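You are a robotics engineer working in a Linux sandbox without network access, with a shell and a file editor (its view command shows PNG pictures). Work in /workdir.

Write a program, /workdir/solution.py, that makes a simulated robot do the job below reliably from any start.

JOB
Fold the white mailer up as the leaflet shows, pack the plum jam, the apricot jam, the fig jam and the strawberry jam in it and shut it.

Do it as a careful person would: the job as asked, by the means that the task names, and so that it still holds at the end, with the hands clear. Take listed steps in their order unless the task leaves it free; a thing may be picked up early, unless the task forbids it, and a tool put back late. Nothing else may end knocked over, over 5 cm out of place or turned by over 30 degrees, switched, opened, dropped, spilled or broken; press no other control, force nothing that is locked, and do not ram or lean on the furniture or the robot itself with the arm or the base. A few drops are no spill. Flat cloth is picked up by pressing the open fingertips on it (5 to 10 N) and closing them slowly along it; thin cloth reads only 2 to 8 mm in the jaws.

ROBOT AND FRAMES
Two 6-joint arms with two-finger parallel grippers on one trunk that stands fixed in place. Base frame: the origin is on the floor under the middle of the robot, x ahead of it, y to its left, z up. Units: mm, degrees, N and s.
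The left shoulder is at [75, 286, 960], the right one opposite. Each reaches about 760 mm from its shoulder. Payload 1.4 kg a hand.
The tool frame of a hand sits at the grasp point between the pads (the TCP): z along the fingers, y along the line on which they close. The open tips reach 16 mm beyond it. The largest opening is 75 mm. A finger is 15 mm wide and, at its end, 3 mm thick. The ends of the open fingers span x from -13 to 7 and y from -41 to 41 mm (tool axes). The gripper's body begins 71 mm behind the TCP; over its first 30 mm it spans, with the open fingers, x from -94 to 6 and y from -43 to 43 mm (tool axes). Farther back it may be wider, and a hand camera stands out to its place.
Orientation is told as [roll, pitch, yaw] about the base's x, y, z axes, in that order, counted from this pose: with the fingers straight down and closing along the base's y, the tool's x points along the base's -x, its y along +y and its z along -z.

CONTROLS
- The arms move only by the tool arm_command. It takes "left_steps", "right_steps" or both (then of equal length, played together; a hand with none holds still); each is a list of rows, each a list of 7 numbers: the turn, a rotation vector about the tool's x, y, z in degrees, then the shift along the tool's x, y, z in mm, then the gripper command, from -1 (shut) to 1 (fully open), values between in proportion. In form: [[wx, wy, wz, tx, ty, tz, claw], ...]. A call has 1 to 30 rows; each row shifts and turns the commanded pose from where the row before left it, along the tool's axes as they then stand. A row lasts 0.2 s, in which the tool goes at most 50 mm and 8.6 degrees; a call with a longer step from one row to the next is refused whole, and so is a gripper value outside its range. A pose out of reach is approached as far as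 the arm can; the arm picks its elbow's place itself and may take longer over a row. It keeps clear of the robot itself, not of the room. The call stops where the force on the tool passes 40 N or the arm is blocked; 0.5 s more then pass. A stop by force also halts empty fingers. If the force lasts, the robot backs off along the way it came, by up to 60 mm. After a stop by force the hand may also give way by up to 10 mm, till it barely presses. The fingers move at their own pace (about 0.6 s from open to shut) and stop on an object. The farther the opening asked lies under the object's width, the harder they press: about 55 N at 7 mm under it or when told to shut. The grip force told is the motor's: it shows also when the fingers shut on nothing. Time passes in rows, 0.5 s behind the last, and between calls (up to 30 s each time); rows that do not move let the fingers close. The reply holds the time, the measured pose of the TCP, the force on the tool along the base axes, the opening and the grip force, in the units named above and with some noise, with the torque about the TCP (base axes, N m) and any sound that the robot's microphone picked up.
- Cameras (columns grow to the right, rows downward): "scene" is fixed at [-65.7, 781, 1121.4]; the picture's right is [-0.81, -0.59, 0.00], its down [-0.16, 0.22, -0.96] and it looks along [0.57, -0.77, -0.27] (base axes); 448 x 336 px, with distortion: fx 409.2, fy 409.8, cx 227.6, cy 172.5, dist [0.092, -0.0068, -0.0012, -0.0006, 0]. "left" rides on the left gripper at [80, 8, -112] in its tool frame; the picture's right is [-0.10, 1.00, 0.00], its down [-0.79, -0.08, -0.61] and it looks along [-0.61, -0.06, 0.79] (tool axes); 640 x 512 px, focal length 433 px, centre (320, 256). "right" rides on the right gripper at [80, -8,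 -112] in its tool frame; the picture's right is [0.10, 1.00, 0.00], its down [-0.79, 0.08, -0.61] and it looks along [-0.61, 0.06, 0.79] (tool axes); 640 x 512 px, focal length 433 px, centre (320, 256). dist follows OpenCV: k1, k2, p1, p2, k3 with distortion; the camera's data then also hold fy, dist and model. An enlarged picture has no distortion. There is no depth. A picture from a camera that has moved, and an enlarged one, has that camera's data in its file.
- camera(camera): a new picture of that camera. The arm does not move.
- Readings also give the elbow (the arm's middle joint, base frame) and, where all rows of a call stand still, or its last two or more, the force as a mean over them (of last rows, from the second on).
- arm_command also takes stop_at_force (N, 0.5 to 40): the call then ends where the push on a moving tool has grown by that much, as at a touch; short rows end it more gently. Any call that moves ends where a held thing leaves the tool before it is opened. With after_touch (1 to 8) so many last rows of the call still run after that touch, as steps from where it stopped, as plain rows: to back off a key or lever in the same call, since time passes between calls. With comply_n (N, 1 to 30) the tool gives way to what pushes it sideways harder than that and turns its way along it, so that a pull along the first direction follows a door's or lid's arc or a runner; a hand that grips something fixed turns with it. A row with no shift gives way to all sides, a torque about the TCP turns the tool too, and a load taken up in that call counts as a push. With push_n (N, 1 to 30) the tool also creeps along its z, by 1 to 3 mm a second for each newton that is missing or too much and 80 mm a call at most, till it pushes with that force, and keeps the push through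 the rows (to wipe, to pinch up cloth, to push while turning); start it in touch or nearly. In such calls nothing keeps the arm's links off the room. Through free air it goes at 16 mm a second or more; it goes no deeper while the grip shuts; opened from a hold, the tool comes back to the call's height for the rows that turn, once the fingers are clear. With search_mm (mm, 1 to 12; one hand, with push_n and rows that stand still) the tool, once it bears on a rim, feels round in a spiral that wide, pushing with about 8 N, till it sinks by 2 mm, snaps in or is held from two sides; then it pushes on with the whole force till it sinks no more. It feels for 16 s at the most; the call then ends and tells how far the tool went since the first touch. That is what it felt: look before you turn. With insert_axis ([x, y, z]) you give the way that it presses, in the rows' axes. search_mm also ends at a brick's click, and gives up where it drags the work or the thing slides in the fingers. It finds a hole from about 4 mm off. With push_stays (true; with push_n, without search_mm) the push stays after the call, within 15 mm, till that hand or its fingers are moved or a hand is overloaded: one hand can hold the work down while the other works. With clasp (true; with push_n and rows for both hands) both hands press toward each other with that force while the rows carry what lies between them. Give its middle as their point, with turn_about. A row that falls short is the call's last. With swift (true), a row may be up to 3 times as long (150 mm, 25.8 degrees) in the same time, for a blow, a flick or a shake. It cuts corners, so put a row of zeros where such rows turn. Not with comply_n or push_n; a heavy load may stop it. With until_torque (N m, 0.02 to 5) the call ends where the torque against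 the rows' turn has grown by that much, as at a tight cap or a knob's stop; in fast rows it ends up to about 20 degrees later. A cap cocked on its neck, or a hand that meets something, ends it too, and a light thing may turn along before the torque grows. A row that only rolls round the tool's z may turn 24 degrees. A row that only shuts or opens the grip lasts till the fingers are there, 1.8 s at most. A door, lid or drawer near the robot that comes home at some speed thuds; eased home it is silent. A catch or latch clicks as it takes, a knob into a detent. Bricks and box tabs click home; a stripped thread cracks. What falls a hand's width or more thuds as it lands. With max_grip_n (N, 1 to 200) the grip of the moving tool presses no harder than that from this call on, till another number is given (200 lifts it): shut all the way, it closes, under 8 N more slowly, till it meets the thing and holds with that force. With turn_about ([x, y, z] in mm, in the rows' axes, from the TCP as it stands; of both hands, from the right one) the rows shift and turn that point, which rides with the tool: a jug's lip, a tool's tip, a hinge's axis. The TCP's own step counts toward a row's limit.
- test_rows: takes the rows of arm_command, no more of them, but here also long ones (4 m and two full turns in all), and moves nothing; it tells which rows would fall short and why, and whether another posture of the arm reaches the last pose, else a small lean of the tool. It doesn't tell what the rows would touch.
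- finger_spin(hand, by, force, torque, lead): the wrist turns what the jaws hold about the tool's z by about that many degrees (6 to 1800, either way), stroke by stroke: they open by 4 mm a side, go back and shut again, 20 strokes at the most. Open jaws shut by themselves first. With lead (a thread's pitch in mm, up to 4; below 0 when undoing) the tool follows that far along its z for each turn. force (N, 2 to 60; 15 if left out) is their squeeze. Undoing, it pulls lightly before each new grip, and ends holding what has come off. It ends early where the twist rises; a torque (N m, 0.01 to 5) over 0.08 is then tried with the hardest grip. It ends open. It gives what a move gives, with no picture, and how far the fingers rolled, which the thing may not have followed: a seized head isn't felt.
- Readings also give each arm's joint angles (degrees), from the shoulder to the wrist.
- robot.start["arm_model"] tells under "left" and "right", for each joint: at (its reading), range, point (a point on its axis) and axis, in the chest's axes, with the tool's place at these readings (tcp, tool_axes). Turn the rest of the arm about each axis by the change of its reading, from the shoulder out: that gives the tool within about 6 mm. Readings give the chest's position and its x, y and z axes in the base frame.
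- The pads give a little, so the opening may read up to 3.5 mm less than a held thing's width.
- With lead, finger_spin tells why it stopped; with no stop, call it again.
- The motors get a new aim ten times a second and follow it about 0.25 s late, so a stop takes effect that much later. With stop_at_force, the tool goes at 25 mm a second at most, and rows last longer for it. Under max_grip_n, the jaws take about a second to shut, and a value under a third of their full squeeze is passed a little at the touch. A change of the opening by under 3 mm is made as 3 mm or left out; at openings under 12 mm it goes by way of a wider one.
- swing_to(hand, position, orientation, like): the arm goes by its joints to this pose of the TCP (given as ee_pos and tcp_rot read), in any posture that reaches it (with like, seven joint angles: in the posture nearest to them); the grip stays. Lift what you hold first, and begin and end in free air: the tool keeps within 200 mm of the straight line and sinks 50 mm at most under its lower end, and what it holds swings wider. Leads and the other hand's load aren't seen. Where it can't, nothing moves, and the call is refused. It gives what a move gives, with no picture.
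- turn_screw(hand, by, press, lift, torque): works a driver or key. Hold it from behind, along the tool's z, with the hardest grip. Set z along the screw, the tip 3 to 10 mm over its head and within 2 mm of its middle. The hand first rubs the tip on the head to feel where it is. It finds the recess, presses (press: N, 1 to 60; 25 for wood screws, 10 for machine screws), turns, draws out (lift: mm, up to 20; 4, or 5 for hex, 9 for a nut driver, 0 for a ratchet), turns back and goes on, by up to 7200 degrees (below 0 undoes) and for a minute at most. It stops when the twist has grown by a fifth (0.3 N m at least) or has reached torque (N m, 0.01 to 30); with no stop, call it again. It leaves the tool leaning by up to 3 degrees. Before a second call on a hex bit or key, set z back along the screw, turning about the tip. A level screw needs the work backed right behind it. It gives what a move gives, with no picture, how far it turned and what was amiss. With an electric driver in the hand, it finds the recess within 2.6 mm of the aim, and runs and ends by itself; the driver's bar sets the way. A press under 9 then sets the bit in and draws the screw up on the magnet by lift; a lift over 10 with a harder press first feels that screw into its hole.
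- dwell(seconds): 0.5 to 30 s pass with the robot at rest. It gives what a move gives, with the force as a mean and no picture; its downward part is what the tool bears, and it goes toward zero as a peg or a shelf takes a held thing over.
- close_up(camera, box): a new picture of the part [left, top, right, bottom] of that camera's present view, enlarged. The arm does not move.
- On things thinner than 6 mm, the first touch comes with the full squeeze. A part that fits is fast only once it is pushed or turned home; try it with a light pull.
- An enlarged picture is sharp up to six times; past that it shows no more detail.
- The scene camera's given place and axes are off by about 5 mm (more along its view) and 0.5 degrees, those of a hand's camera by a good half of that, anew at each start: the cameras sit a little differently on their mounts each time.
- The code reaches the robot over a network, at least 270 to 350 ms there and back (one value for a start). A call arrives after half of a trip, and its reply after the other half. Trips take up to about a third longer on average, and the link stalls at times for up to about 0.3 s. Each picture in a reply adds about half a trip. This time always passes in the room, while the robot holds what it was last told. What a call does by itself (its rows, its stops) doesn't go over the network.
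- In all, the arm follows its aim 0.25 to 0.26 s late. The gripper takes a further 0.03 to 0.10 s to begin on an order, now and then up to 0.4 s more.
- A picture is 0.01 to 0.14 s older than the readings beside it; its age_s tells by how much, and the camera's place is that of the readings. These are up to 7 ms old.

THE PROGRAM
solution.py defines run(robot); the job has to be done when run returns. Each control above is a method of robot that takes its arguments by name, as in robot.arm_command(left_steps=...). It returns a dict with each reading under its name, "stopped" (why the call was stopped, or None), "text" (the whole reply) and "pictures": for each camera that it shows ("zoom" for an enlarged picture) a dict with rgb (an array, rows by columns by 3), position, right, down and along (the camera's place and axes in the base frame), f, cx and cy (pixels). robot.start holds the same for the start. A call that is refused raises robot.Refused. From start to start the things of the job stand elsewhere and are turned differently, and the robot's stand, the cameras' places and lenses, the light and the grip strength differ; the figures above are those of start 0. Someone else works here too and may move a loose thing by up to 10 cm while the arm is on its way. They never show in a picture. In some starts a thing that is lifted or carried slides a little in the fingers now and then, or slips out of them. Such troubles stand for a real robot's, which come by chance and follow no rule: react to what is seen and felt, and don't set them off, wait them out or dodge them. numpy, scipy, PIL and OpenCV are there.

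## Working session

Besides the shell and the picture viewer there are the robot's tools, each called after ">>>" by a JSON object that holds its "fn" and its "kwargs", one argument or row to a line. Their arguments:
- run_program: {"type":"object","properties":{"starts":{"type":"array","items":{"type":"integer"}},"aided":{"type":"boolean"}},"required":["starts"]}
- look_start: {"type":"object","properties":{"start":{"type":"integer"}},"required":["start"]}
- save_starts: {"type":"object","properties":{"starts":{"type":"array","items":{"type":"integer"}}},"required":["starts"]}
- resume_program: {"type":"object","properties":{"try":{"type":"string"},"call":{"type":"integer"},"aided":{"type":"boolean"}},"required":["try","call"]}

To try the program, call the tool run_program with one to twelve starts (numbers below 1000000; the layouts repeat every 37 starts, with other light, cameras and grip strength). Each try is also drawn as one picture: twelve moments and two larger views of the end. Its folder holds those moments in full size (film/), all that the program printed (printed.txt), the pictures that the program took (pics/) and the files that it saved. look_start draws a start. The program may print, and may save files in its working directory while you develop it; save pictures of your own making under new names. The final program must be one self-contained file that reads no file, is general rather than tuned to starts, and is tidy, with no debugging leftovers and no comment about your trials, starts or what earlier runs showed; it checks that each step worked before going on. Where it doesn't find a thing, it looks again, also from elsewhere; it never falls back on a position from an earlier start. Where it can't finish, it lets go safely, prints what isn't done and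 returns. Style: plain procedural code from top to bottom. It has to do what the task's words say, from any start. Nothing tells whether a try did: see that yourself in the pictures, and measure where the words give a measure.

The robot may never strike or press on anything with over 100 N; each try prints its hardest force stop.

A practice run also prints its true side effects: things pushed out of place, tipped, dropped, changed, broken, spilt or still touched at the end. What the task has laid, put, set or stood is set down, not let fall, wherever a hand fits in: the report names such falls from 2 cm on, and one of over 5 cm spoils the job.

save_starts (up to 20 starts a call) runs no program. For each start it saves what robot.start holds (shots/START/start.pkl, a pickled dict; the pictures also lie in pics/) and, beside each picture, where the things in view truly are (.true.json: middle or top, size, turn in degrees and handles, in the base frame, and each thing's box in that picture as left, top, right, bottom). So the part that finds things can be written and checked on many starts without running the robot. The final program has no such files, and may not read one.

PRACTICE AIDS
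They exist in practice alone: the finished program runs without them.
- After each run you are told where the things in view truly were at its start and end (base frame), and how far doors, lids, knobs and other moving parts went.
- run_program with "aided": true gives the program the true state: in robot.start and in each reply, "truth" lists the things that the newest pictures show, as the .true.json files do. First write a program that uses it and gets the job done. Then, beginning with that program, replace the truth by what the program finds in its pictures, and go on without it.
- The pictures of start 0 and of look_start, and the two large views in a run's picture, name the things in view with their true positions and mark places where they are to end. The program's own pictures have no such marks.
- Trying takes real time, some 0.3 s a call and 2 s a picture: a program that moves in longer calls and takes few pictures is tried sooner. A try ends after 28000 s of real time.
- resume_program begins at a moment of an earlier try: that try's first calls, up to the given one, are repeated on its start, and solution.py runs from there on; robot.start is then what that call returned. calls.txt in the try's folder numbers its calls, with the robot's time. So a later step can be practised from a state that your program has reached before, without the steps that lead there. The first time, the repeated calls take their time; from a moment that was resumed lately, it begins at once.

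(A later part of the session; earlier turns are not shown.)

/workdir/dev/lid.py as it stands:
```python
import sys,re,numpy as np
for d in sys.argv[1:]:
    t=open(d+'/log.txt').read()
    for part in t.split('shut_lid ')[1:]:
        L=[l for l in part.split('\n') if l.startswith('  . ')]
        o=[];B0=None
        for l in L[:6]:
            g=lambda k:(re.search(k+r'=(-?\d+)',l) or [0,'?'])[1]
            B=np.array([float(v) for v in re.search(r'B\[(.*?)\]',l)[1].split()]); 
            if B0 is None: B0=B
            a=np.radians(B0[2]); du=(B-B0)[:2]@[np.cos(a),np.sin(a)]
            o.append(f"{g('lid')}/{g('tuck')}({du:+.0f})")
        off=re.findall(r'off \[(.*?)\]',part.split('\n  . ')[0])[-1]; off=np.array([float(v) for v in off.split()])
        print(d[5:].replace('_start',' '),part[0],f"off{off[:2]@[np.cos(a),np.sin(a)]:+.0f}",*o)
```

>>> {"fn": "run_program", "kwargs": {
  "starts": [278,279,280,281,282,283,284,285,286,287,288,289],
  "aided": true
}}

```text
start 278: the program ran to its end; ended at 1302 s after 487 calls; force stops 0; side effects: none; picture: runs/120_start278/film.png
truly, at the start (base frame, mm): white mailer middle [395.0, 259.0, 771.0], turned -19.0 degrees; plum jam middle [496.0, -205.0, 799.0], turned 95.0 degrees; white mailer inside top [397.0, 262.0, 773.0], turned -19.0 degrees; apricot jam middle [506.0, -125.0, 799.0], turned 71.0 degrees; fig jam middle [426.0, -115.0, 799.0], turned 95.0 degrees; strawberry jam middle [416.0, -195.0, 799.0], turned 71.0 degrees; white mailer front wall middle [366.0, 175.0, 771.0], turned to 0.0 degrees (shut 90.0, open 0.0); white mailer left front ear middle [262.0, 213.0, 771.0], turned to -0.0 degrees (shut 90.0, open 0.0); white mailer left outer wall middle [282.0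, 298.0, 771.0], turned to -0.0 degrees (shut 90.0, open 0.0); white mailer left wall top middle [249.0, 310.0, 771.0], turned to -0.0 degrees (shut 90.0, open 0.0); white mailer right front ear middle [470.0, 139.0, 771.0], turned to -0.0 degrees (shut 90.0, open 0.0); white mailer back wall middle [425.0, 343.0, 771.0], turned to -0.0 degrees (shut 90.0, open 0.0); white mailer right outer wall middle [508.0, 219.0, 771.0], turned to -0.0 degrees (shut 90.0, open 0.0); white mailer left inner wall middle [217.0, 321.0, 771.0], turned to -0.0 degrees (shut 90.0, open 0.0); white mailer left back ear middle [320.0, 378.0, 771.0], turned to 0.0 degrees (shut 90.0, open 0.0); white mailer right wall top middle [541.0, 207.0, 771.0], turned to 0.0 degrees (shut 90.0, open 0.0)
truly, at the end (base frame, mm): white mailer left wall top middle [344.0, 168.0, 835.0], turned to 90.2 degrees (shut 90.0, open 0.0); white mailer left lid wing middle [351.0, 164.0, 809.0], turned to 89.1 degrees (shut 90.0, open 0.0); white mailer lid middle [412.0, 117.0, 832.0], turned to 91.5 degrees (shut 90.0, open 0.0); white mailer left outer wall middle [341.0, 170.0, 803.0], turned to 89.6 degrees (shut 90.0, open 0.0); white mailer back wall middle [446.0, 162.0, 803.0], turned to 90.9 degrees (shut 90.0, open 0.0); white mailer tuck flap middle [379.0, 73.0, 802.0], turned to 88.1 degrees (shut 90.0, open 0.0); white mailer front wall middle [377.0, 71.0, 803.0], turned to 89.4 degrees (shut 90.0, open 0.0); white mailer right wall top middle [480.0, 65.0, 834.0], turned to 90.7 degrees (shut 90.0, open 0.0); white mailer right inner wall middle [477.0, 68.0, 803.0], turned to 88.7 degrees (shut 90.0, open 0.0); white mailer right outer wall middle [482.0, 63.0, 803.0], turned to 89.6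 degrees (shut 90.0, open 0.0); jam tray middle [461.0, -160.0, 776.0], turned 83.0 degrees
truly, parts that move: white mailer front wall turns from 90 (shut) to 0 (open) degrees: 0 at the start, 0 to 155.7 on the way, 89.4 at the end; white mailer left front ear turns from 90 (shut) to 0 (open) degrees: -0 at the start, -52.6 to 169.9 on the way, 89.5 at the end; white mailer left outer wall turns from 90 (shut) to 0 (open) degrees: -0 at the start, -0.1 to 90.4 on the way, 89.6 at the end; white mailer left wall top turns from 90 (shut) to 0 (open) degrees: -0 at the start, -1.2 to 97.8 on the way, 90.2 at the end; white mailer right front ear turns from 90 (shut) to 0 (open) degrees: -0 at the start, -52.6 to 166.5 on the way, 89.5 at the end; white mailer back wall turns from 90 (shut) to 0 (open) degrees: -0 at the start, -0.1 to 160.9 on the way, 90.9 at the end; white mailer right outer wall turns from 90 (shut) to 0 (open) degrees: -0 at the start, -0.1 to 90.5 on the way, 89.6 at the end; white mailer left inner wall turns from 90 (shut) to 0 (open) degrees: -0 at the start, -0 to 108.3 on the way, 89.1 at the end

start 279: the program ran to its end; ended at 1314 s after 484 calls; force stops 0; side effects: none; picture: runs/120_start279/film.png
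truly, at the start (base frame, mm): white mailer middle [441.0, 260.0, 771.0], turned -94.0 degrees; plum jam middle [610.0, -209.0, 799.0], turned 48.0 degrees; white mailer inside top [445.0, 259.0, 773.0], turned -94.0 degrees; apricot jam middle [675.0, -162.0, 799.0], turned 24.0 degrees; fig jam middle [628.0, -97.0, 799.0], turned 48.0 degrees; strawberry jam middle [563.0, -144.0, 799.0], turned 24.0 degrees; white mailer right front ear middle [346.0, 155.0, 771.0], turned to -0.0 degrees (shut 90.0, open 0.0); white mailer front wall middle [353.0, 266.0, 771.0], turned to 0.0 degrees (shut 90.0, open 0.0); white mailer right outer wall middle [433.0, 140.0, 771.0], turned to -0.0 degrees (shut 90.0, open 0.0); white mailer right wall top middle [431.0, 105.0, 771.0], turned to 0.0 degrees (shut 90.0, open 0.0); white mailer right inner wall middle [429.0, 71.0, 771.0], turned to 0.0 degrees (shut 90.0, open 0.0); white mailer left front ear middle [361.0, 376.0, 771.0], turned to -0.0 degrees (shut 90.0, open 0.0); white mailer right back ear middle [521.0, 144.0, 771.0], turned to 0.0 degrees (shut 90.0, open 0.0); white mailer back wall middle [530.0, 254.0, 771.0], turned to -0.0 degrees (shut 90.0, open 0.0); white mailer left outer wall middle [449.0, 379.0, 771.0], turned to -0.0 degrees (shut 90.0, open 0.0); white mailer left wall top middle [452.0, 414.0, 771.0], turned to 0.0 degrees (shut 90.0, open 0.0)
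truly, at the end (base frame, mm): white mailer left wall top middle [373.0, 128.0, 835.0], turned to 90.0 degrees (shut 90.0, open 0.0); white mailer left lid wing middle [379.0, 124.0, 809.0], turned to 89.1 degrees (shut 90.0, open 0.0); white mailer lid middle [440.0, 76.0, 832.0], turned to 91.5 degrees (shut 90.0, open 0.0); white mailer left outer wall middle [370.0, 130.0, 803.0], turned to 89.6 degrees (shut 90.0, open 0.0); white mailer back wall middle [475.0, 120.0, 803.0], turned to 90.9 degrees (shut 90.0, open 0.0); white mailer tuck flap middle [405.0, 32.0, 802.0], turned to 88.1 degrees (shut 90.0, open 0.0); white mailer front wall middle [403.0, 30.0, 803.0], turned to 89.3 degrees (shut 90.0, open 0.0); white mailer right wall top middle [506.0, 22.0, 834.0], turned to 90.7 degrees (shut 90.0, open 0.0); white mailer right inner wall middle [503.0, 24.0, 803.0], turned to 88.7 degrees (shut 90.0, open 0.0); white mailer right outer wall middle [508.0, 20.0, 803.0], turned to 89.6 degrees (shut 90.0, open 0.0); jam tray middle [619.0, -153.0, 776.0], turned 36.0 degrees
truly, parts that move: white mailer right front ear turns from 90 (shut) to 0 (open) degrees: -0 at the start, -55.8 to 166.3 on the way, 89.5 at the end; white mailer front wall turns from 90 (shut) to 0 (open) degrees: 0 at the start, 0 to 156.8 on the way, 89.3 at the end; white mailer right outer wall turns from 90 (shut) to 0 (open) degrees: -0 at the start, -0.2 to 90.4 on the way, 89.6 at the end; white mailer right wall top turns from 90 (shut) to 0 (open) degrees: 0 at the start, -0.3 to 92.2 on the way, 90.7 at the end; white mailer right inner wall turns from 90 (shut) to 0 (open) degrees: 0 at the start, 0 to 128.9 on the way, 88.7 at the end; white mailer left front ear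 turns from 90 (shut) to 0 (open) degrees: -0 at the start, -55.8 to 165.1 on the way, 89.5 at the end; white mailer right back ear turns from 90 (shut) to 0 (open) degrees: 0 at the start, -40.2 to 172 on the way, 89.5 at the end; white mailer back wall turns from 90 (shut) to 0 (open) degrees: -0 at the start, -0.1 to 160.7 on the way, 90.9 at the end

start 280: the program ran to its end; ended at 1532 s after 573 calls; force stops 0; side effects: none; picture: runs/120_start280/film.png
truly, at the start (base frame, mm): white mailer middle [525.0, 167.0, 771.0], turned 51.0 degrees; plum jam middle [485.0, -204.0, 799.0], turned 89.0 degrees; white mailer inside top [522.0, 169.0, 773.0], turned 51.0 degrees; apricot jam middle [503.0, -126.0, 799.0], turned 65.0 degrees; fig jam middle [425.0, -108.0, 799.0], turned 89.0 degrees; strawberry jam middle [407.0, -186.0, 799.0], turned 65.0 degrees; white mailer left back ear middle [387.0, 137.0, 771.0], turned to 0.0 degrees (shut 90.0, open 0.0); white mailer left lid wing middle [324.0, 202.0, 771.0], turned to 0.0 degrees (shut 90.0, open 0.0); white mailer left inner wall middle [404.0, 21.0, 771.0], turned to 0.0 degrees (shut 90.0, open 0.0); white mailer left wall top middle [426.0, 47.0, 771.0], turned to 0.0 degrees (shut 90.0, open 0.0); white mailer left outer wall middle [448.0, 74.0, 771.0], turned to -0.0 degrees (shut 90.0, open 0.0); white mailer lid middle [389.0, 279.0, 771.0], turned to -0.0 degrees (shut 90.0, open 0.0); white mailer back wall middle [456.0, 223.0, 771.0], turned to -0.0 degrees (shut 90.0, open 0.0); white mailer left front ear middle [522.0, 26.0, 771.0], turned to -0.0 degrees (shut 90.0, open 0.0); white mailer tuck flap middle [324.0, 332.0, 771.0], turned to 0.0 degrees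 (shut 90.0, open 0.0); jam tray middle [455.0, -156.0, 776.0], turned 77.0 degrees
truly, at the end (base frame, mm): white mailer left wall top middle [371.0, 132.0, 835.0], turned to 88.3 degrees (shut 90.0, open 0.0); white mailer left lid wing middle [378.0, 128.0, 809.0], turned to 89.1 degrees (shut 90.0, open 0.0); white mailer lid middle [440.0, 81.0, 832.0], turned to 91.5 degrees (shut 90.0, open 0.0); white mailer left outer wall middle [369.0, 134.0, 803.0], turned to 89.6 degrees (shut 90.0, open 0.0); white mailer back wall middle [474.0, 126.0, 803.0], turned to 90.9 degrees (shut 90.0, open 0.0); white mailer tuck flap middle [406.0, 37.0, 802.0], turned to 88.1 degrees (shut 90.0, open 0.0); white mailer front wall middle [404.0, 35.0, 803.0], turned to 89.4 degrees (shut 90.0, open 0.0); white mailer right wall top middle [507.0, 29.0, 835.0], turned to 89.7 degrees (shut 90.0, open 0.0); white mailer right inner wall middle [504.0, 32.0, 804.0], turned to 89.6 degrees (shut 90.0, open 0.0); white mailer right outer wall middle [510.0, 27.0, 803.0], turned to 89.6 degrees (shut 90.0, open 0.0); jam tray middle [455.0, -156.0, 776.0], turned 77.0 degrees
truly, parts that move: white mailer left back ear turns from 90 (shut) to 0 (open) degrees: 0 at the start, -69.9 to 172 on the way, 89.7 at the end; white mailer left lid wing turns from 90 (shut) to 0 (open) degrees: 0 at the start, 0 to 166.4 on the way, 89.1 at the end; white mailer left inner wall turns from 90 (shut) to 0 (open) degrees: 0 at the start, 0 to 110.6 on the way, 91 at the end; white mailer left wall top turns from 90 (shut) to 0 (open) degrees: 0 at the start, -1 to 98.6 on the way, 88.3 at the end; white mailer left outer wall turns from 90 (shut) to 0 (open) degrees: -0 at the start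, -0.7 to 90.4 on the way, 89.6 at the end; white mailer lid turns from 90 (shut) to 0 (open) degrees: -0 at the start, -129.2 to 91.5 on the way, 91.5 at the end; white mailer back wall turns from 90 (shut) to 0 (open) degrees: -0 at the start, -0.2 to 160.7 on the way, 90.9 at the end; white mailer left front ear turns from 90 (shut) to 0 (open) degrees: -0 at the start, -56.1 to 169.1 on the way, 89.5 at the end

start 281: the program ran to its end; ended at 1293 s after 476 calls; force stops 0; side effects: none; picture: runs/120_start281/film.png
truly, at the start (base frame, mm): white mailer middle [437.0, 205.0, 771.0], turned -83.0 degrees; plum jam middle [545.0, -236.0, 799.0], turned 87.0 degrees; white mailer inside top [441.0, 206.0, 773.0], turned -83.0 degrees; apricot jam middle [566.0, -159.0, 799.0], turned 63.0 degrees; fig jam middle [489.0, -138.0, 799.0], turned 87.0 degrees; strawberry jam middle [468.0, -215.0, 799.0], turned 63.0 degrees; white mailer right front ear middle [363.0, 85.0, 771.0], turned to -0.0 degrees (shut 90.0, open 0.0); white mailer front wall middle [349.0, 195.0, 771.0], turned to 0.0 degrees (shut 90.0, open 0.0); white mailer right outer wall middle [452.0, 86.0, 771.0], turned to -0.0 degrees (shut 90.0, open 0.0); white mailer right wall top middle [456.0, 52.0, 771.0], turned to 0.0 degrees (shut 90.0, open 0.0); white mailer right inner wall middle [460.0, 18.0, 771.0], turned to 0.0 degrees (shut 90.0, open 0.0); white mailer left front ear middle [337.0, 305.0, 771.0], turned to -0.0 degrees (shut 90.0, open 0.0); white mailer right back ear middle [537.0, 106.0, 771.0], turned to 0.0 degrees (shut 90.0, open 0.0); white mailer left outer wall middle [423.0, 324.0, 771.0], turned to -0.0 degrees (shut 90.0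, open 0.0); white mailer back wall middle [526.0, 216.0, 771.0], turned to -0.0 degrees (shut 90.0, open 0.0); white mailer left wall top middle [419.0, 359.0, 771.0], turned to 0.0 degrees (shut 90.0, open 0.0)
truly, at the end (base frame, mm): white mailer middle [437.0, 82.0, 771.0], turned -39.0 degrees; white mailer left wall top middle [370.0, 136.0, 835.0], turned to 88.7 degrees (shut 90.0, open 0.0); white mailer left lid wing middle [377.0, 132.0, 809.0], turned to 89.1 degrees (shut 90.0, open 0.0); white mailer lid middle [437.0, 83.0, 832.0], turned to 91.5 degrees (shut 90.0, open 0.0); white mailer left outer wall middle [368.0, 138.0, 803.0], turned to 89.6 degrees (shut 90.0, open 0.0); white mailer back wall middle [472.0, 127.0, 803.0], turned to 90.9 degrees (shut 90.0, open 0.0); white mailer tuck flap middle [403.0, 40.0, 802.0], turned to 88.1 degrees (shut 90.0, open 0.0); white mailer front wall middle [401.0, 37.0, 803.0], turned to 89.3 degrees (shut 90.0, open 0.0); white mailer right wall top middle [503.0, 29.0, 835.0], turned to 90.1 degrees (shut 90.0, open 0.0); white mailer right lid wing middle [498.0, 35.0, 809.0], turned to 90.0 degrees (shut 90.0, open 0.0); white mailer right inner wall middle [500.0, 31.0, 804.0], turned to 89.3 degrees (shut 90.0, open 0.0); white mailer right outer wall middle [506.0, 27.0, 803.0], turned to 89.6 degrees (shut 90.0, open 0.0); jam tray middle [517.0, -187.0, 776.0], turned 75.0 degrees
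truly, parts that move: white mailer right front ear turns from 90 (shut) to 0 (open) degrees: -0 at the start, -55.3 to 166 on the way, 89.5 at the end; white mailer front wall turns from 90 (shut) to 0 (open) degrees: 0 at the start, 0 to 156.6 on the way, 89.3 at the end; white mailer right outer wall turns from 90 (shut) to 0 (open) degrees: -0 at the start, -0.1 to 90.4 on the way, 89.6 at the end; white mailer right wall top turns from 90 (shut) to 0 (open) degrees: 0 at the start, -0.2 to 91.5 on the way, 90.1 at the end; white mailer right inner wall turns from 90 (shut) to 0 (open) degrees: 0 at the start, 0 to 132.1 on the way, 89.3 at the end; white mailer left front ear turns from 90 (shut) to 0 (open) degrees: -0 at the start, -55.3 to 170.3 on the way, 89.5 at the end; white mailer right back ear turns from 90 (shut) to 0 (open) degrees: 0 at the start, -40.5 to 172 on the way, 89.5 at the end; white mailer left outer wall turns from 90 (shut) to 0 (open) degrees: -0 at the start, -1.6 to 90.4 on the way, 89.6 at the end

start 282: the program ran to its end; ended at 1281 s after 474 calls; force stops 0; side effects: none; picture: runs/120_start282/film.png
truly, at the start (base frame, mm): white mailer middle [383.0, 187.0, 771.0], turned -76.0 degrees; plum jam middle [562.0, -252.0, 799.0], turned 136.0 degrees; white mailer inside top [387.0, 188.0, 773.0], turned -76.0 degrees; apricot jam middle [518.0, -186.0, 799.0], turned 112.0 degrees; fig jam middle [451.0, -231.0, 799.0], turned 136.0 degrees; strawberry jam middle [496.0, -297.0, 799.0], turned 112.0 degrees; white mailer right front ear middle [325.0, 58.0, 771.0], turned to -0.0 degrees (shut 90.0, open 0.0); white mailer front wall middle [297.0, 164.0, 771.0], turned to 0.0 degrees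 (shut 90.0, open 0.0); white mailer right outer wall middle [413.0, 70.0, 771.0], turned to -0.0 degrees (shut 90.0, open 0.0); white mailer right wall top middle [421.0, 37.0, 771.0], turned to 0.0 degrees (shut 90.0, open 0.0); white mailer right inner wall middle [430.0, 3.0, 771.0], turned to 0.0 degrees (shut 90.0, open 0.0); white mailer left front ear middle [270.0, 272.0, 771.0], turned to -0.0 degrees (shut 90.0, open 0.0); white mailer right back ear middle [495.0, 101.0, 771.0], turned to 0.0 degrees (shut 90.0, open 0.0); white mailer back wall middle [469.0, 209.0, 771.0], turned to -0.0 degrees (shut 90.0, open 0.0); white mailer left outer wall middle [353.0, 303.0, 771.0], turned to -0.0 degrees (shut 90.0, open 0.0); white mailer left wall top middle [344.0, 337.0, 771.0], turned to 0.0 degrees (shut 90.0, open 0.0)
truly, at the end (base frame, mm): white mailer left wall top middle [350.0, 156.0, 835.0], turned to 90.3 degrees (shut 90.0, open 0.0); white mailer left lid wing middle [357.0, 151.0, 809.0], turned to 89.6 degrees (shut 90.0, open 0.0); white mailer lid middle [414.0, 100.0, 832.0], turned to 91.5 degrees (shut 90.0, open 0.0); white mailer left outer wall middle [348.0, 158.0, 803.0], turned to 89.6 degrees (shut 90.0, open 0.0); white mailer back wall middle [452.0, 142.0, 803.0], turned to 90.9 degrees (shut 90.0, open 0.0); white mailer tuck flap middle [378.0, 59.0, 802.0], turned to 88.1 degrees (shut 90.0, open 0.0); white mailer front wall middle [376.0, 56.0, 803.0], turned to 89.4 degrees (shut 90.0, open 0.0); white mailer right wall top middle [478.0, 43.0, 835.0], turned to 87.4 degrees (shut 90.0, open 0.0); white mailer right lid wing middle [473.0, 49.0, 809.0], turned to 89.7 degrees (shut 90.0, open 0.0); white mailer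 right inner wall middle [475.0, 46.0, 804.0], turned to 91.9 degrees (shut 90.0, open 0.0); white mailer right outer wall middle [480.0, 41.0, 803.0], turned to 89.6 degrees (shut 90.0, open 0.0); jam tray middle [507.0, -241.0, 776.0], turned 124.0 degrees
truly, parts that move: white mailer right front ear turns from 90 (shut) to 0 (open) degrees: -0 at the start, -52.1 to 166.7 on the way, 89.5 at the end; white mailer front wall turns from 90 (shut) to 0 (open) degrees: 0 at the start, 0 to 155.8 on the way, 89.4 at the end; white mailer right outer wall turns from 90 (shut) to 0 (open) degrees: -0 at the start, -0.1 to 90.4 on the way, 89.6 at the end; white mailer right wall top turns from 90 (shut) to 0 (open) degrees: 0 at the start, -0.4 to 89.2 on the way, 87.4 at the end; white mailer right inner wall turns from 90 (shut) to 0 (open) degrees: 0 at the start, 0 to 132.1 on the way, 91.9 at the end; white mailer left front ear turns from 90 (shut) to 0 (open) degrees: -0 at the start, -52.1 to 167.9 on the way, 89.5 at the end; white mailer right back ear turns from 90 (shut) to 0 (open) degrees: 0 at the start, -75.9 to 172 on the way, 89.5 at the end; white mailer back wall turns from 90 (shut) to 0 (open) degrees: -0 at the start, -0.2 to 160.4 on the way, 90.9 at the end

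start 283: the program ran to its end; ended at 1252 s after 460 calls; force stops 1, the hardest at 41 N; side effects: none; picture: runs/120_start283/film.png
truly, at the start (base frame, mm): white mailer middle [333.0, 169.0, 771.0], turned -93.0 degrees; plum jam middle [485.0, -267.0, 799.0], turned 136.0 degrees; white mailer inside top [337.0, 169.0, 773.0], turned -93.0 degrees; apricot jam middle [440.0, -201.0, 799.0], turned 112.0 degrees; fig jam middle [374.0, -246.0, 799.0], turned 136.0 degrees; strawberry jam middle [419.0, -312.0, 799.0], turned 112.0 degrees; white mailer right front ear middle [239.0, 64.0, 771.0], turned to -0.0 degrees (shut 90.0, open 0.0); white mailer right outer wall middle [326.0, 50.0, 771.0], turned to -0.0 degrees (shut 90.0, open 0.0); white mailer right wall top middle [324.0, 15.0, 771.0], turned to 0.0 degrees (shut 90.0, open 0.0); white mailer right inner wall middle [322.0, -19.0, 771.0], turned to 0.0 degrees (shut 90.0, open 0.0); jam tray middle [429.0, -256.0, 776.0], turned 124.0 degrees; white mailer front wall middle [244.0, 174.0, 771.0], turned to -0.0 degrees (shut 90.0, open 0.0); white mailer right back ear middle [414.0, 54.0, 771.0], turned to 0.0 degrees (shut 90.0, open 0.0); white mailer back wall middle [422.0, 164.0, 771.0], turned to -0.0 degrees (shut 90.0, open 0.0); white mailer right lid wing middle [504.0, 59.0, 771.0], turned to 0.0 degrees (shut 90.0, open 0.0); white mailer left front ear middle [251.0, 285.0, 771.0], turned to -0.0 degrees (shut 90.0, open 0.0)
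truly, at the end (base frame, mm): white mailer middle [408.0, 97.0, 771.0], turned -40.0 degrees; white mailer left wall top middle [343.0, 152.0, 834.0], turned to 90.5 degrees (shut 90.0, open 0.0); white mailer left lid wing middle [350.0, 148.0, 809.0], turned to 89.0 degrees (shut 90.0, open 0.0); white mailer lid middle [409.0, 97.0, 832.0], turned to 91.5 degrees (shut 90.0, open 0.0); white mailer left outer wall middle [341.0, 154.0, 803.0], turned to 89.6 degrees (shut 90.0, open 0.0); white mailer back wall middle [445.0, 140.0, 803.0], turned to 90.9 degrees (shut 90.0, open 0.0); white mailer tuck flap middle [373.0, 55.0, 802.0], turned to 88.1 degrees (shut 90.0, open 0.0); white mailer front wall middle [371.0, 53.0, 803.0], turned to 89.3 degrees (shut 90.0, open 0.0); white mailer right wall top middle [473.0, 41.0, 835.0], turned to 88.7 degrees (shut 90.0, open 0.0); white mailer right inner wall middle [470.0, 44.0, 804.0], turned to 90.7 degrees (shut 90.0, open 0.0); white mailer right outer wall middle [476.0, 39.0, 803.0], turned to 89.6 degrees (shut 90.0, open 0.0); jam tray middle [429.0, -256.0, 776.0], turned 124.0 degrees; mailer leaflet middle [792.0, 161.0, 903.0], turned -86.0 degrees
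truly, parts that move: white mailer right front ear turns from 90 (shut) to 0 (open) degrees: -0 at the start, -73.1 to 167.1 on the way, 89.5 at the end; white mailer right outer wall turns from 90 (shut) to 0 (open) degrees: -0 at the start, -0.1 to 90.4 on the way, 89.6 at the end; white mailer right wall top turns from 90 (shut) to 0 (open) degrees: 0 at the start, -0.1 to 90.3 on the way, 88.7 at the end; white mailer right inner wall turns from 90 (shut) to 0 (open) degrees: 0 at the start, 0 to 118.4 on the way, 90.7 at the end; white mailer front wall turns from 90 (shut) to 0 (open) degrees: -0 at the start, -0 to 161.5 on the way, 89.3 at the end; white mailer right back ear turns from 90 (shut) to 0 (open) degrees: 0 at the start, -40.4 to 172 on the way, 89.5 at the end; white mailer back wall turns from 90 (shut) to 0 (open) degrees: -0 at the start, -0.2 to 160.8 on the way, 90.9 at the end; white mailer right lid wing turns from 90 (shut) to 0 (open) degrees: 0 at the start, 0 to 165.8 on the way, 90.6 at the end

start 284: the program ran to its end; ended at 1376 s after 508 calls; force stops 0; side effects: none; picture: runs/120_start284/film.png
truly, at the start (base frame, mm): white mailer middle [380.0, 279.0, 771.0], turned -103.0 degrees; plum jam middle [431.0, -228.0, 799.0], turned 77.0 degrees; white mailer inside top [384.0, 278.0, 773.0], turned -103.0 degrees; apricot jam middle [465.0, -156.0, 799.0], turned 53.0 degrees; fig jam middle [392.0, -122.0, 799.0], turned 77.0 degrees; strawberry jam middle [359.0, -195.0, 799.0], turned 53.0 degrees; white mailer right inner wall middle [339.0, 94.0, 771.0], turned to 0.0 degrees (shut 90.0, open 0.0); white mailer right wall top middle [347.0, 128.0, 771.0], turned to 0.0 degrees (shut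 90.0, open 0.0); white mailer right outer wall middle [354.0, 162.0, 771.0], turned to -0.0 degrees (shut 90.0, open 0.0); white mailer right front ear middle [271.0, 190.0, 771.0], turned to -0.0 degrees (shut 90.0, open 0.0); white mailer right back ear middle [442.0, 152.0, 771.0], turned to 0.0 degrees (shut 90.0, open 0.0); white mailer front wall middle [294.0, 298.0, 771.0], turned to 0.0 degrees (shut 90.0, open 0.0); white mailer back wall middle [467.0, 260.0, 771.0], turned to -0.0 degrees (shut 90.0, open 0.0); white mailer right lid wing middle [531.0, 143.0, 771.0], turned to 0.0 degrees (shut 90.0, open 0.0); white mailer lid middle [553.0, 241.0, 771.0], turned to 0.0 degrees (shut 90.0, open 0.0); white mailer left front ear middle [319.0, 406.0, 771.0], turned to -0.0 degrees (shut 90.0, open 0.0)
truly, at the end (base frame, mm): white mailer left wall top middle [328.0, 162.0, 835.0], turned to 89.7 degrees (shut 90.0, open 0.0); white mailer lid middle [396.0, 112.0, 833.0], turned to 90.2 degrees (shut 90.0, open 0.0); white mailer left lid wing middle [334.0, 158.0, 810.0], turned to 89.1 degrees (shut 90.0, open 0.0); white mailer left outer wall middle [325.0, 164.0, 803.0], turned to 89.6 degrees (shut 90.0, open 0.0); white mailer back wall middle [430.0, 157.0, 803.0], turned to 91.0 degrees (shut 90.0, open 0.0); white mailer tuck flap middle [363.0, 67.0, 804.0], turned to 89.4 degrees (shut 90.0, open 0.0); white mailer front wall middle [362.0, 65.0, 803.0], turned to 89.3 degrees (shut 90.0, open 0.0); white mailer right wall top middle [465.0, 61.0, 834.0], turned to 91.0 degrees (shut 90.0, open 0.0); white mailer right lid wing middle [458.0, 66.0, 810.0], turned to 89.7 degrees (shut 90.0, open 0.0); white mailer right inner wall middle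 [461.0, 63.0, 803.0], turned to 88.4 degrees (shut 90.0, open 0.0); white mailer right outer wall middle [467.0, 59.0, 803.0], turned to 89.6 degrees (shut 90.0, open 0.0); jam tray middle [412.0, -175.0, 776.0], turned 65.0 degrees
truly, parts that move: white mailer right inner wall turns from 90 (shut) to 0 (open) degrees: 0 at the start, 0 to 121.4 on the way, 88.4 at the end; white mailer right wall top turns from 90 (shut) to 0 (open) degrees: 0 at the start, -0.8 to 92.3 on the way, 91 at the end; white mailer right outer wall turns from 90 (shut) to 0 (open) degrees: -0 at the start, -0.1 to 90.4 on the way, 89.6 at the end; white mailer right front ear turns from 90 (shut) to 0 (open) degrees: -0 at the start, -45.7 to 167 on the way, 89.5 at the end; white mailer right back ear turns from 90 (shut) to 0 (open) degrees: 0 at the start, -77.4 to 169.2 on the way, 89.5 at the end; white mailer front wall turns from 90 (shut) to 0 (open) degrees: 0 at the start, 0 to 153.8 on the way, 89.3 at the end; white mailer back wall turns from 90 (shut) to 0 (open) degrees: -0 at the start, -0.1 to 161.1 on the way, 91 at the end; white mailer right lid wing turns from 90 (shut) to 0 (open) degrees: 0 at the start, 0 to 165 on the way, 89.7 at the end

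start 285: the program ran to its end; ended at 1268 s after 480 calls; force stops 0; side effects: none; picture: runs/120_start285/film.png
truly, at the start (base frame, mm): white mailer middle [390.0, 75.0, 771.0], turned -14.0 degrees; plum jam middle [416.0, -317.0, 799.0], turned -14.0 degrees; white mailer inside top [391.0, 79.0, 773.0], turned -14.0 degrees; apricot jam middle [488.0, -352.0, 799.0], turned -38.0 degrees; fig jam middle [523.0, -280.0, 799.0], turned -14.0 degrees; strawberry jam middle [451.0, -245.0, 799.0], turned -38.0 degrees; white mailer left front ear middle [262.0, 17.0, 771.0], turned to -0.0 degrees (shut 90.0, open 0.0); white mailer front wall middle [369.0, -11.0, 771.0], turned to 0.0 degrees (shut 90.0, open 0.0); white mailer left outer wall middle [274.0, 104.0, 771.0], turned to -0.0 degrees (shut 90.0, open 0.0); white mailer left wall top middle [240.0, 113.0, 771.0], turned to -0.0 degrees (shut 90.0, open 0.0); white mailer left inner wall middle [207.0, 121.0, 771.0], turned to -0.0 degrees (shut 90.0, open 0.0); white mailer left back ear middle [305.0, 187.0, 771.0], turned to 0.0 degrees (shut 90.0, open 0.0); white mailer right front ear middle [476.0, -37.0, 771.0], turned to -0.0 degrees (shut 90.0, open 0.0); white mailer back wall middle [412.0, 162.0, 771.0], turned to -0.0 degrees (shut 90.0, open 0.0); white mailer right outer wall middle [507.0, 46.0, 771.0], turned to -0.0 degrees (shut 90.0, open 0.0); white mailer right wall top middle [541.0, 38.0, 771.0], turned to 0.0 degrees (shut 90.0, open 0.0)
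truly, at the end (base frame, mm): white mailer left wall top middle [337.0, 144.0, 835.0], turned to 88.7 degrees (shut 90.0, open 0.0); white mailer left lid wing middle [344.0, 140.0, 809.0], turned to 89.1 degrees (shut 90.0, open 0.0); white mailer lid middle [404.0, 91.0, 832.0], turned to 91.5 degrees (shut 90.0, open 0.0); white mailer left outer wall middle [334.0, 146.0, 803.0], turned to 89.6 degrees (shut 90.0, open 0.0); white mailer back wall middle [439.0, 135.0, 803.0], turned to 90.9 degrees (shut 90.0, open 0.0); white mailer tuck flap middle [369.0, 48.0, 802.0], turned to 88.1 degrees (shut 90.0, open 0.0); white mailer front wall middle [367.0, 46.0, 803.0], turned to 89.4 degrees (shut 90.0, open 0.0); white mailer right wall top middle [469.0, 37.0, 834.0], turned to 91.7 degrees (shut 90.0, open 0.0); white mailer right inner wall middle [466.0, 40.0, 803.0], turned to 87.6 degrees (shut 90.0, open 0.0); white mailer right outer wall middle [472.0, 35.0, 803.0], turned to 89.6 degrees (shut 90.0, open 0.0); jam tray middle [469.0, -298.0, 776.0], turned -26.0 degrees
truly, parts that move: white mailer left front ear turns from 90 (shut) to 0 (open) degrees: -0 at the start, -47.6 to 164.9 on the way, 89.5 at the end; white mailer front wall turns from 90 (shut) to 0 (open) degrees: 0 at the start, 0 to 154.3 on the way, 89.4 at the end; white mailer left outer wall turns from 90 (shut) to 0 (open) degrees: -0 at the start, -0.2 to 90.4 on the way, 89.6 at the end; white mailer left wall top turns from 90 (shut) to 0 (open) degrees: -0 at the start, -0.9 to 97.2 on the way, 88.7 at the end; white mailer left inner wall turns from 90 (shut) to 0 (open) degrees: -0 at the start, -0 to 109.8 on the way, 90.7 at the end; white mailer left back ear turns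 from 90 (shut) to 0 (open) degrees: 0 at the start, -71 to 170.1 on the way, 89.5 at the end; white mailer right front ear turns from 90 (shut) to 0 (open) degrees: -0 at the start, -47.6 to 166.7 on the way, 89.5 at the end; white mailer back wall turns from 90 (shut) to 0 (open) degrees: -0 at the start, -0.1 to 160.7 on the way, 90.9 at the end

start 286: the program ran to its end; ended at 1362 s after 513 calls; force stops 0; side effects: none; picture: runs/120_start286/film.png
truly, at the start (base frame, mm): white mailer middle [434.0, 295.0, 771.0], turned -106.0 degrees; plum jam middle [510.0, -39.0, 799.0], turned 170.0 degrees; white mailer inside top [438.0, 294.0, 773.0], turned -106.0 degrees; apricot jam middle [435.0, -9.0, 799.0], turned 146.0 degrees; fig jam middle [406.0, -84.0, 799.0], turned 170.0 degrees; strawberry jam middle [481.0, -113.0, 799.0], turned 146.0 degrees; white mailer right front ear middle [320.0, 212.0, 771.0], turned to -0.0 degrees (shut 90.0, open 0.0); white mailer right wall top middle [392.0, 146.0, 771.0], turned to 0.0 degrees (shut 90.0, open 0.0); white mailer right outer wall middle [401.0, 180.0, 771.0], turned to -0.0 degrees (shut 90.0, open 0.0); white mailer right inner wall middle [383.0, 113.0, 771.0], turned to 0.0 degrees (shut 90.0, open 0.0); white mailer front wall middle [348.0, 319.0, 771.0], turned to 0.0 degrees (shut 90.0, open 0.0); white mailer right back ear middle [488.0, 165.0, 771.0], turned to 0.0 degrees (shut 90.0, open 0.0); white mailer back wall middle [520.0, 271.0, 771.0], turned to -0.0 degrees (shut 90.0, open 0.0); white mailer left front ear middle [379.0, 425.0, 771.0], turned to -0.0 degrees (shut 90.0, open 0.0); white mailer left outer wall middle [466.0, 411.0, 771.0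], turned to -0.0 degrees (shut 90.0, open 0.0); white mailer right lid wing middle [577.0, 151.0, 771.0], turned to 0.0 degrees (shut 90.0, open 0.0)
truly, at the end (base frame, mm): white mailer left wall top middle [368.0, 173.0, 835.0], turned to 88.1 degrees (shut 90.0, open 0.0); white mailer left lid wing middle [375.0, 170.0, 809.0], turned to 89.1 degrees (shut 90.0, open 0.0); white mailer lid middle [441.0, 129.0, 832.0], turned to 91.5 degrees (shut 90.0, open 0.0); white mailer left outer wall middle [365.0, 175.0, 803.0], turned to 89.6 degrees (shut 90.0, open 0.0); white mailer back wall middle [470.0, 177.0, 803.0], turned to 90.9 degrees (shut 90.0, open 0.0); white mailer tuck flap middle [412.0, 82.0, 802.0], turned to 88.1 degrees (shut 90.0, open 0.0); white mailer front wall middle [411.0, 79.0, 803.0], turned to 89.3 degrees (shut 90.0, open 0.0); white mailer right wall top middle [514.0, 84.0, 835.0], turned to 89.0 degrees (shut 90.0, open 0.0); white mailer right inner wall middle [510.0, 86.0, 804.0], turned to 90.4 degrees (shut 90.0, open 0.0); white mailer right outer wall middle [516.0, 83.0, 803.0], turned to 89.6 degrees (shut 90.0, open 0.0); jam tray middle [487.0, -87.0, 776.0], turned 148.0 degrees
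truly, parts that move: white mailer right front ear turns from 90 (shut) to 0 (open) degrees: -0 at the start, -56.3 to 166.7 on the way, 89.5 at the end; white mailer right wall top turns from 90 (shut) to 0 (open) degrees: 0 at the start, -0.6 to 90.5 on the way, 89 at the end; white mailer right outer wall turns from 90 (shut) to 0 (open) degrees: -0 at the start, -0.2 to 90.4 on the way, 89.6 at the end; white mailer right inner wall turns from 90 (shut) to 0 (open) degrees: 0 at the start, 0 to 132.4 on the way, 90.4 at the end; white mailer front wall turns from 90 (shut) to 0 (open) degrees: 0 at the start, 0 to 157 on the way, 89.3 at the end; white mailer right back ear turns from 90 (shut) to 0 (open) degrees: 0 at the start, -76.1 to 172 on the way, 89.5 at the end; white mailer back wall turns from 90 (shut) to 0 (open) degrees: -0 at the start, -0.2 to 160.6 on the way, 90.9 at the end; white mailer left front ear turns from 90 (shut) to 0 (open) degrees: -0 at the start, -56.3 to 166.2 on the way, 89.5 at the end

start 287: the program ran to its end; ended at 1435 s after 533 calls; force stops 1, the hardest at 43 N; side effects: none; picture: runs/120_start287/film.png
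truly, at the start (base frame, mm): white mailer middle [426.0, 229.0, 771.0], turned -90.0 degrees; plum jam middle [529.0, -137.0, 799.0], turned -146.0 degrees; white mailer inside top [430.0, 229.0, 773.0], turned -90.0 degrees; apricot jam middle [455.0, -168.0, 799.0], turned -170.0 degrees; fig jam middle [485.0, -242.0, 799.0], turned -146.0 degrees; strawberry jam middle [559.0, -211.0, 799.0], turned -170.0 degrees; white mailer right front ear middle [339.0, 118.0, 771.0], turned to -0.0 degrees (shut 90.0, open 0.0); white mailer front wall middle [337.0, 228.0, 771.0], turned to -0.0 degrees (shut 90.0, open 0.0); white mailer right outer wall middle [427.0, 109.0, 771.0], turned to -0.0 degrees (shut 90.0, open 0.0); white mailer right wall top middle [427.0, 74.0, 771.0], turned to 0.0 degrees (shut 90.0, open 0.0); white mailer right inner wall middle [427.0, 40.0, 771.0], turned to 0.0 degrees (shut 90.0, open 0.0); white mailer left front ear middle [338.0, 339.0, 771.0], turned to -0.0 degrees (shut 90.0, open 0.0); white mailer right back ear middle [514.0, 119.0, 771.0], turned to 0.0 degrees (shut 90.0, open 0.0); white mailer back wall middle [515.0, 229.0, 771.0], turned to -0.0 degrees (shut 90.0, open 0.0); white mailer left outer wall middle [425.0, 349.0, 771.0], turned to -0.0 degrees (shut 90.0, open 0.0); white mailer left wall top middle [425.0, 384.0, 771.0], turned to 0.0 degrees (shut 90.0, open 0.0)
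truly, at the end (base frame, mm): white mailer left wall top middle [369.0, 131.0, 835.0], turned to 90.2 degrees (shut 90.0, open 0.0); white mailer left lid wing middle [376.0, 127.0, 809.0], turned to 89.1 degrees (shut 90.0, open 0.0); white mailer lid middle [437.0, 79.0, 832.0], turned to 91.5 degrees (shut 90.0, open 0.0); white mailer left outer wall middle [366.0, 133.0, 803.0], turned to 89.6 degrees (shut 90.0, open 0.0); white mailer back wall middle [471.0, 124.0, 803.0], turned to 90.9 degrees (shut 90.0, open 0.0); white mailer tuck flap middle [403.0, 35.0, 802.0], turned to 88.1 degrees (shut 90.0, open 0.0); white mailer front wall middle [401.0, 33.0, 803.0], turned to 89.3 degrees (shut 90.0, open 0.0); white mailer right wall top middle [504.0, 26.0, 835.0], turned to 89.1 degrees (shut 90.0, open 0.0); white mailer right inner wall middle [501.0, 29.0, 804.0], turned to 90.2 degrees (shut 90.0, open 0.0); white mailer right outer wall middle [506.0, 24.0, 803.0], turned to 89.6 degrees (shut 90.0, open 0.0); jam tray middle [507.0, -190.0, 776.0], turned -158.0 degrees
truly, parts that move: white mailer right front ear turns from 90 (shut) to 0 (open) degrees: -0 at the start, -55 to 169 on the way, 89.5 at the end; white mailer front wall turns from 90 (shut) to 0 (open) degrees: -0 at the start, -0 to 156.4 on the way, 89.3 at the end; white mailer right outer wall turns from 90 (shut) to 0 (open) degrees: -0 at the start, -0.1 to 90.5 on the way, 89.6 at the end; white mailer right wall top turns from 90 (shut) to 0 (open) degrees: 0 at the start, -0.2 to 90.7 on the way, 89.1 at the end; white mailer right inner wall turns from 90 (shut) to 0 (open) degrees: 0 at the start, 0 to 132.8 on the way, 90.2 at the end; white mailer left front ear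 turns from 90 (shut) to 0 (open) degrees: -0 at the start, -55 to 172 on the way, 89.5 at the end; white mailer right back ear turns from 90 (shut) to 0 (open) degrees: 0 at the start, -76.9 to 172 on the way, 89.5 at the end; white mailer back wall turns from 90 (shut) to 0 (open) degrees: -0 at the start, -0.2 to 160.9 on the way, 90.9 at the end

start 288: the program ran to its end; ended at 1279 s after 469 calls; force stops 0; side effects: none; picture: runs/120_start288/film.png
truly, at the start (base frame, mm): white mailer middle [410.0, 224.0, 771.0], turned -110.0 degrees; plum jam middle [583.0, -181.0, 799.0], turned 124.0 degrees; white mailer inside top [413.0, 223.0, 773.0], turned -110.0 degrees; apricot jam middle [554.0, -106.0, 799.0], turned 100.0 degrees; fig jam middle [479.0, -136.0, 799.0], turned 124.0 degrees; strawberry jam middle [509.0, -210.0, 799.0], turned 100.0 degrees; white mailer right wall top middle [357.0, 79.0, 771.0], turned to 0.0 degrees (shut 90.0, open 0.0); white mailer right outer wall middle [369.0, 112.0, 771.0], turned to -0.0 degrees (shut 90.0, open 0.0); white mailer right front ear middle [289.0, 151.0, 771.0], turned to -0.0 degrees (shut 90.0, open 0.0); white mailer right inner wall middle [345.0, 47.0, 771.0], turned to 0.0 degrees (shut 90.0, open 0.0); white mailer right back ear middle [454.0, 91.0, 771.0], turned to 0.0 degrees (shut 90.0, open 0.0); white mailer front wall middle [326.0, 255.0, 771.0], turned to 0.0 degrees (shut 90.0, open 0.0); white mailer back wall middle [493.0, 194.0, 771.0], turned to -0.0 degrees (shut 90.0, open 0.0); white mailer right lid wing middle [542.0, 70.0, 771.0], turned to 0.0 degrees (shut 90.0, open 0.0); white mailer left front ear middle [365.0, 358.0, 771.0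], turned to -0.0 degrees (shut 90.0, open 0.0); white mailer lid middle [575.0, 164.0, 771.0], turned to -0.0 degrees (shut 90.0, open 0.0)
truly, at the end (base frame, mm): white mailer left wall top middle [329.0, 161.0, 835.0], turned to 89.7 degrees (shut 90.0, open 0.0); white mailer left lid wing middle [336.0, 157.0, 809.0], turned to 89.1 degrees (shut 90.0, open 0.0); white mailer lid middle [397.0, 109.0, 832.0], turned to 91.5 degrees (shut 90.0, open 0.0); white mailer left outer wall middle [327.0, 163.0, 803.0], turned to 89.6 degrees (shut 90.0, open 0.0); white mailer back wall middle [432.0, 153.0, 803.0], turned to 90.9 degrees (shut 90.0, open 0.0); white mailer tuck flap middle [363.0, 65.0, 802.0], turned to 88.1 degrees (shut 90.0, open 0.0); white mailer front wall middle [361.0, 63.0, 803.0], turned to 89.4 degrees (shut 90.0, open 0.0); white mailer right wall top middle [463.0, 56.0, 834.0], turned to 91.2 degrees (shut 90.0, open 0.0); white mailer right inner wall middle [460.0, 58.0, 803.0], turned to 88.1 degrees (shut 90.0, open 0.0); white mailer right outer wall middle [466.0, 54.0, 803.0], turned to 89.6 degrees (shut 90.0, open 0.0); jam tray middle [531.0, -158.0, 776.0], turned 112.0 degrees
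truly, parts that move: white mailer right wall top turns from 90 (shut) to 0 (open) degrees: 0 at the start, -0.1 to 92.6 on the way, 91.2 at the end; white mailer right outer wall turns from 90 (shut) to 0 (open) degrees: -0 at the start, -0.2 to 90.4 on the way, 89.6 at the end; white mailer right front ear turns from 90 (shut) to 0 (open) degrees: -0 at the start, -67.2 to 167.1 on the way, 89.5 at the end; white mailer right inner wall turns from 90 (shut) to 0 (open) degrees: 0 at the start, 0 to 131.7 on the way, 88.1 at the end; white mailer right back ear turns from 90 (shut) to 0 (open) degrees: 0 at the start, -78 to 172 on the way, 89.5 at the end; white mailer front wall turns from 90 (shut) to 0 (open) degrees: 0 at the start, 0 to 160.1 on the way, 89.4 at the end; white mailer back wall turns from 90 (shut) to 0 (open) degrees: -0 at the start, -0.1 to 161.2 on the way, 90.9 at the end; white mailer right lid wing turns from 90 (shut) to 0 (open) degrees: 0 at the start, 0 to 167.4 on the way, 90.9 at the end

start 289: the program ran to its end; ended at 1327 s after 491 calls; force stops 0; side effects: none; picture: runs/120_start289/film.png
truly, at the start (base frame, mm): white mailer middle [482.0, 270.0, 771.0], turned -78.0 degrees; plum jam middle [515.0, -196.0, 799.0], turned 37.0 degrees; white mailer inside top [486.0, 271.0, 773.0], turned -78.0 degrees; apricot jam middle [587.0, -162.0, 799.0], turned 13.0 degrees; fig jam middle [553.0, -90.0, 799.0], turned 37.0 degrees; strawberry jam middle [481.0, -124.0, 799.0], turned 13.0 degrees; white mailer right front ear middle [419.0, 144.0, 771.0], turned to -0.0 degrees (shut 90.0, open 0.0); white mailer front wall middle [396.0, 252.0, 771.0], turned to 0.0 degrees (shut 90.0,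 open 0.0); white mailer right outer wall middle [507.0, 153.0, 771.0], turned to -0.0 degrees (shut 90.0, open 0.0); white mailer left front ear middle [374.0, 361.0, 771.0], turned to -0.0 degrees (shut 90.0, open 0.0); white mailer right wall top middle [514.0, 118.0, 771.0], turned to -0.0 degrees (shut 90.0, open 0.0); white mailer right inner wall middle [521.0, 85.0, 771.0], turned to 0.0 degrees (shut 90.0, open 0.0); white mailer left outer wall middle [458.0, 388.0, 771.0], turned to -0.0 degrees (shut 90.0, open 0.0); white mailer right back ear middle [591.0, 180.0, 771.0], turned to -0.0 degrees (shut 90.0, open 0.0); white mailer back wall middle [570.0, 288.0, 771.0], turned to -0.0 degrees (shut 90.0, open 0.0); white mailer left wall top middle [451.0, 422.0, 771.0], turned to 0.0 degrees (shut 90.0, open 0.0)
truly, at the end (base frame, mm): white mailer left wall top middle [372.0, 132.0, 835.0], turned to 88.6 degrees (shut 90.0, open 0.0); white mailer left lid wing middle [379.0, 128.0, 809.0], turned to 89.6 degrees (shut 90.0, open 0.0); white mailer lid middle [440.0, 81.0, 832.0], turned to 91.5 degrees (shut 90.0, open 0.0); white mailer left outer wall middle [369.0, 134.0, 803.0], turned to 89.6 degrees (shut 90.0, open 0.0); white mailer back wall middle [474.0, 126.0, 803.0], turned to 90.9 degrees (shut 90.0, open 0.0); white mailer tuck flap middle [406.0, 37.0, 802.0], turned to 88.1 degrees (shut 90.0, open 0.0); white mailer front wall middle [404.0, 35.0, 803.0], turned to 89.4 degrees (shut 90.0, open 0.0); white mailer right wall top middle [507.0, 29.0, 835.0], turned to 89.2 degrees (shut 90.0, open 0.0); white mailer right inner wall middle [504.0, 31.0, 804.0], turned to 90.1 degrees (shut 90.0, open 0.0); white mailer right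 outer wall middle [510.0, 27.0, 803.0], turned to 89.6 degrees (shut 90.0, open 0.0); jam tray middle [534.0, -143.0, 776.0], turned 25.0 degrees
truly, parts that move: white mailer right front ear turns from 90 (shut) to 0 (open) degrees: -0 at the start, -69.4 to 168.4 on the way, 89.5 at the end; white mailer front wall turns from 90 (shut) to 0 (open) degrees: 0 at the start, 0 to 160.6 on the way, 89.4 at the end; white mailer right outer wall turns from 90 (shut) to 0 (open) degrees: -0 at the start, -0.1 to 90.4 on the way, 89.6 at the end; white mailer left front ear turns from 90 (shut) to 0 (open) degrees: -0 at the start, -69.4 to 164.7 on the way, 89.5 at the end; white mailer right wall top turns from 90 (shut) to 0 (open) degrees: -0 at the start, -0.3 to 90.8 on the way, 89.2 at the end; white mailer right inner wall turns from 90 (shut) to 0 (open) degrees: 0 at the start, 0 to 129.5 on the way, 90.1 at the end; white mailer left outer wall turns from 90 (shut) to 0 (open) degrees: -0 at the start, -0.8 to 90.3 on the way, 89.6 at the end; white mailer right back ear turns from 90 (shut) to 0 (open) degrees: -0 at the start, -76.9 to 172 on the way, 89.5 at the end
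```

```bash
cd /workdir; python3 dev/lid.py runs/120_start*; for d in runs/120_start*; do echo $d $(tail -1 $d/log.txt | cut -c1-100); grep '!!' $d/log.txt | grep -v click | cut -c1-170; done
```

```text
120 278 0 off-13 -72/70(+0) 40/124(+0) 68/123(+1) 78/99(+3) 90/89(+2) 92/88(+2)
120 279 0 off+10 -72/70(+0) 40/126(+0) 69/123(+1) 78/100(+3) 90/89(+1) 92/88(+1)
120 280 0 off+13 -75/67(+0) 38/126(+1) 68/120(+1) 79/99(+3) 90/90(+3) 92/88(+3)
120 281 0 off+8 -70/66(+0) 37/126(+0) 67/121(+0) 76/100(+1) 88/92(+1) 92/88(+1)
120 282 0 off-4 -76/73(+0) 39/122(+3) 68/118(+6) 78/99(+6) 89/91(+5) 92/88(+5)
120 283 0 off+6 -73/68(+0) 41/126(+0) 68/123(+2) 78/99(+2) 91/88(+1) 92/88(+1)
120 284 0 off-7 -73/80(+0) 34/126(+0) 66/124(+0) 77/100(+0) 89/90(-1) 92/88(-1)
120 284 1 off-10 89/91(+0) 91/88(+0)
120 284 2 off-10 89/91(+0) 91/88(+0)
120 285 0 off+7 -70/64(+0) 40/121(+0) 70/118(+3) 78/99(+4) 88/92(+3) 92/88(+3)
120 286 0 off+9 -70/75(+0) 37/127(+0) 66/123(+1) 76/101(+1) 88/91(+1) 92/88(+1)
120 287 0 off-1 -74/67(+0) 37/130(+0) 66/126(+2) 77/100(+3) 88/91(-5) 92/88(-5)
120 288 0 off+1 -71/70(+0) 38/127(+0) 66/125(+1) 77/100(+1) 90/90(-1) 92/88(-1)
120 289 0 off+8 -73/68(+0) 35/129(+0) 65/124(+1) 77/100(+1) 88/91(-1) 92/88(-1)
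runs/120_start278 == end 487 1301.0 lid=92 wL=89 tuck=88 B[412. 117. 53.]
runs/120_start279 == end 484 1312.8 lid=92 wL=89 tuck=88 B[439. 75. 51.]
runs/120_start280 == end 573 1530.9 wL=89 lid=92 tuck=88 B[439. 81. 53.]
runs/120_start281 == end 476 1292.4 wL=89 lid=92 tuck=88 B[437. 82. 51.]
runs/120_start282 == end 474 1280.3 lid=92 wL=90 tuck=88 B[414. 100. 49.]
runs/120_start283 == end 460 1250.8 wL=89 lid=92 tuck=88 B[408. 97. 50.]
   !! 330 stopped in row 5 (left hand): the force on the tool passed its limit at 41 N (the readings are from after the stop); the commanded pose is now the mea [-6.3, 0.
   !! UPSET 330 the arm was stopped in ['close_side', 'latch', 'press_wall', 'move', 'drive']
runs/120_start284 == end 508 1375.7 lid=90 wL=89 tuck=89 B[396. 112. 54.]
runs/120_start285 == end 480 1267.6 wL=89 lid=92 tuck=88 B[403. 91. 51.]
runs/120_start286 == end 513 1360.9 lid=92 wL=89 tuck=88 B[441. 129. 59.]
runs/120_start287 == end 533 1434.6 lid=92 wL=89 tuck=88 B[436. 79. 52.]
   !! 375 stopped in row 5 (left hand): the force on the tool passed its limit at 43 N (the readings are from after the stop); the commanded pose is now the mea [-6.2, 0.
   !! UPSET 375 the arm was stopped in ['close_side', 'latch', 'press_wall', 'move', 'drive']
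   !! 453 stopped in row 6 (right hand): the held thing left the tool; the commanded pose is now the measured one
   !! UPSET 453 the arm was stopped in ['pack_jar', 'carry', 'move', 'drive']
runs/120_start288 == end 469 1278.7 lid=92 wL=89 tuck=88 B[396. 108. 52.]
runs/120_start289 == end 491 1326.3 wL=90 lid=92 tuck=88 B[439. 80. 52.]
```

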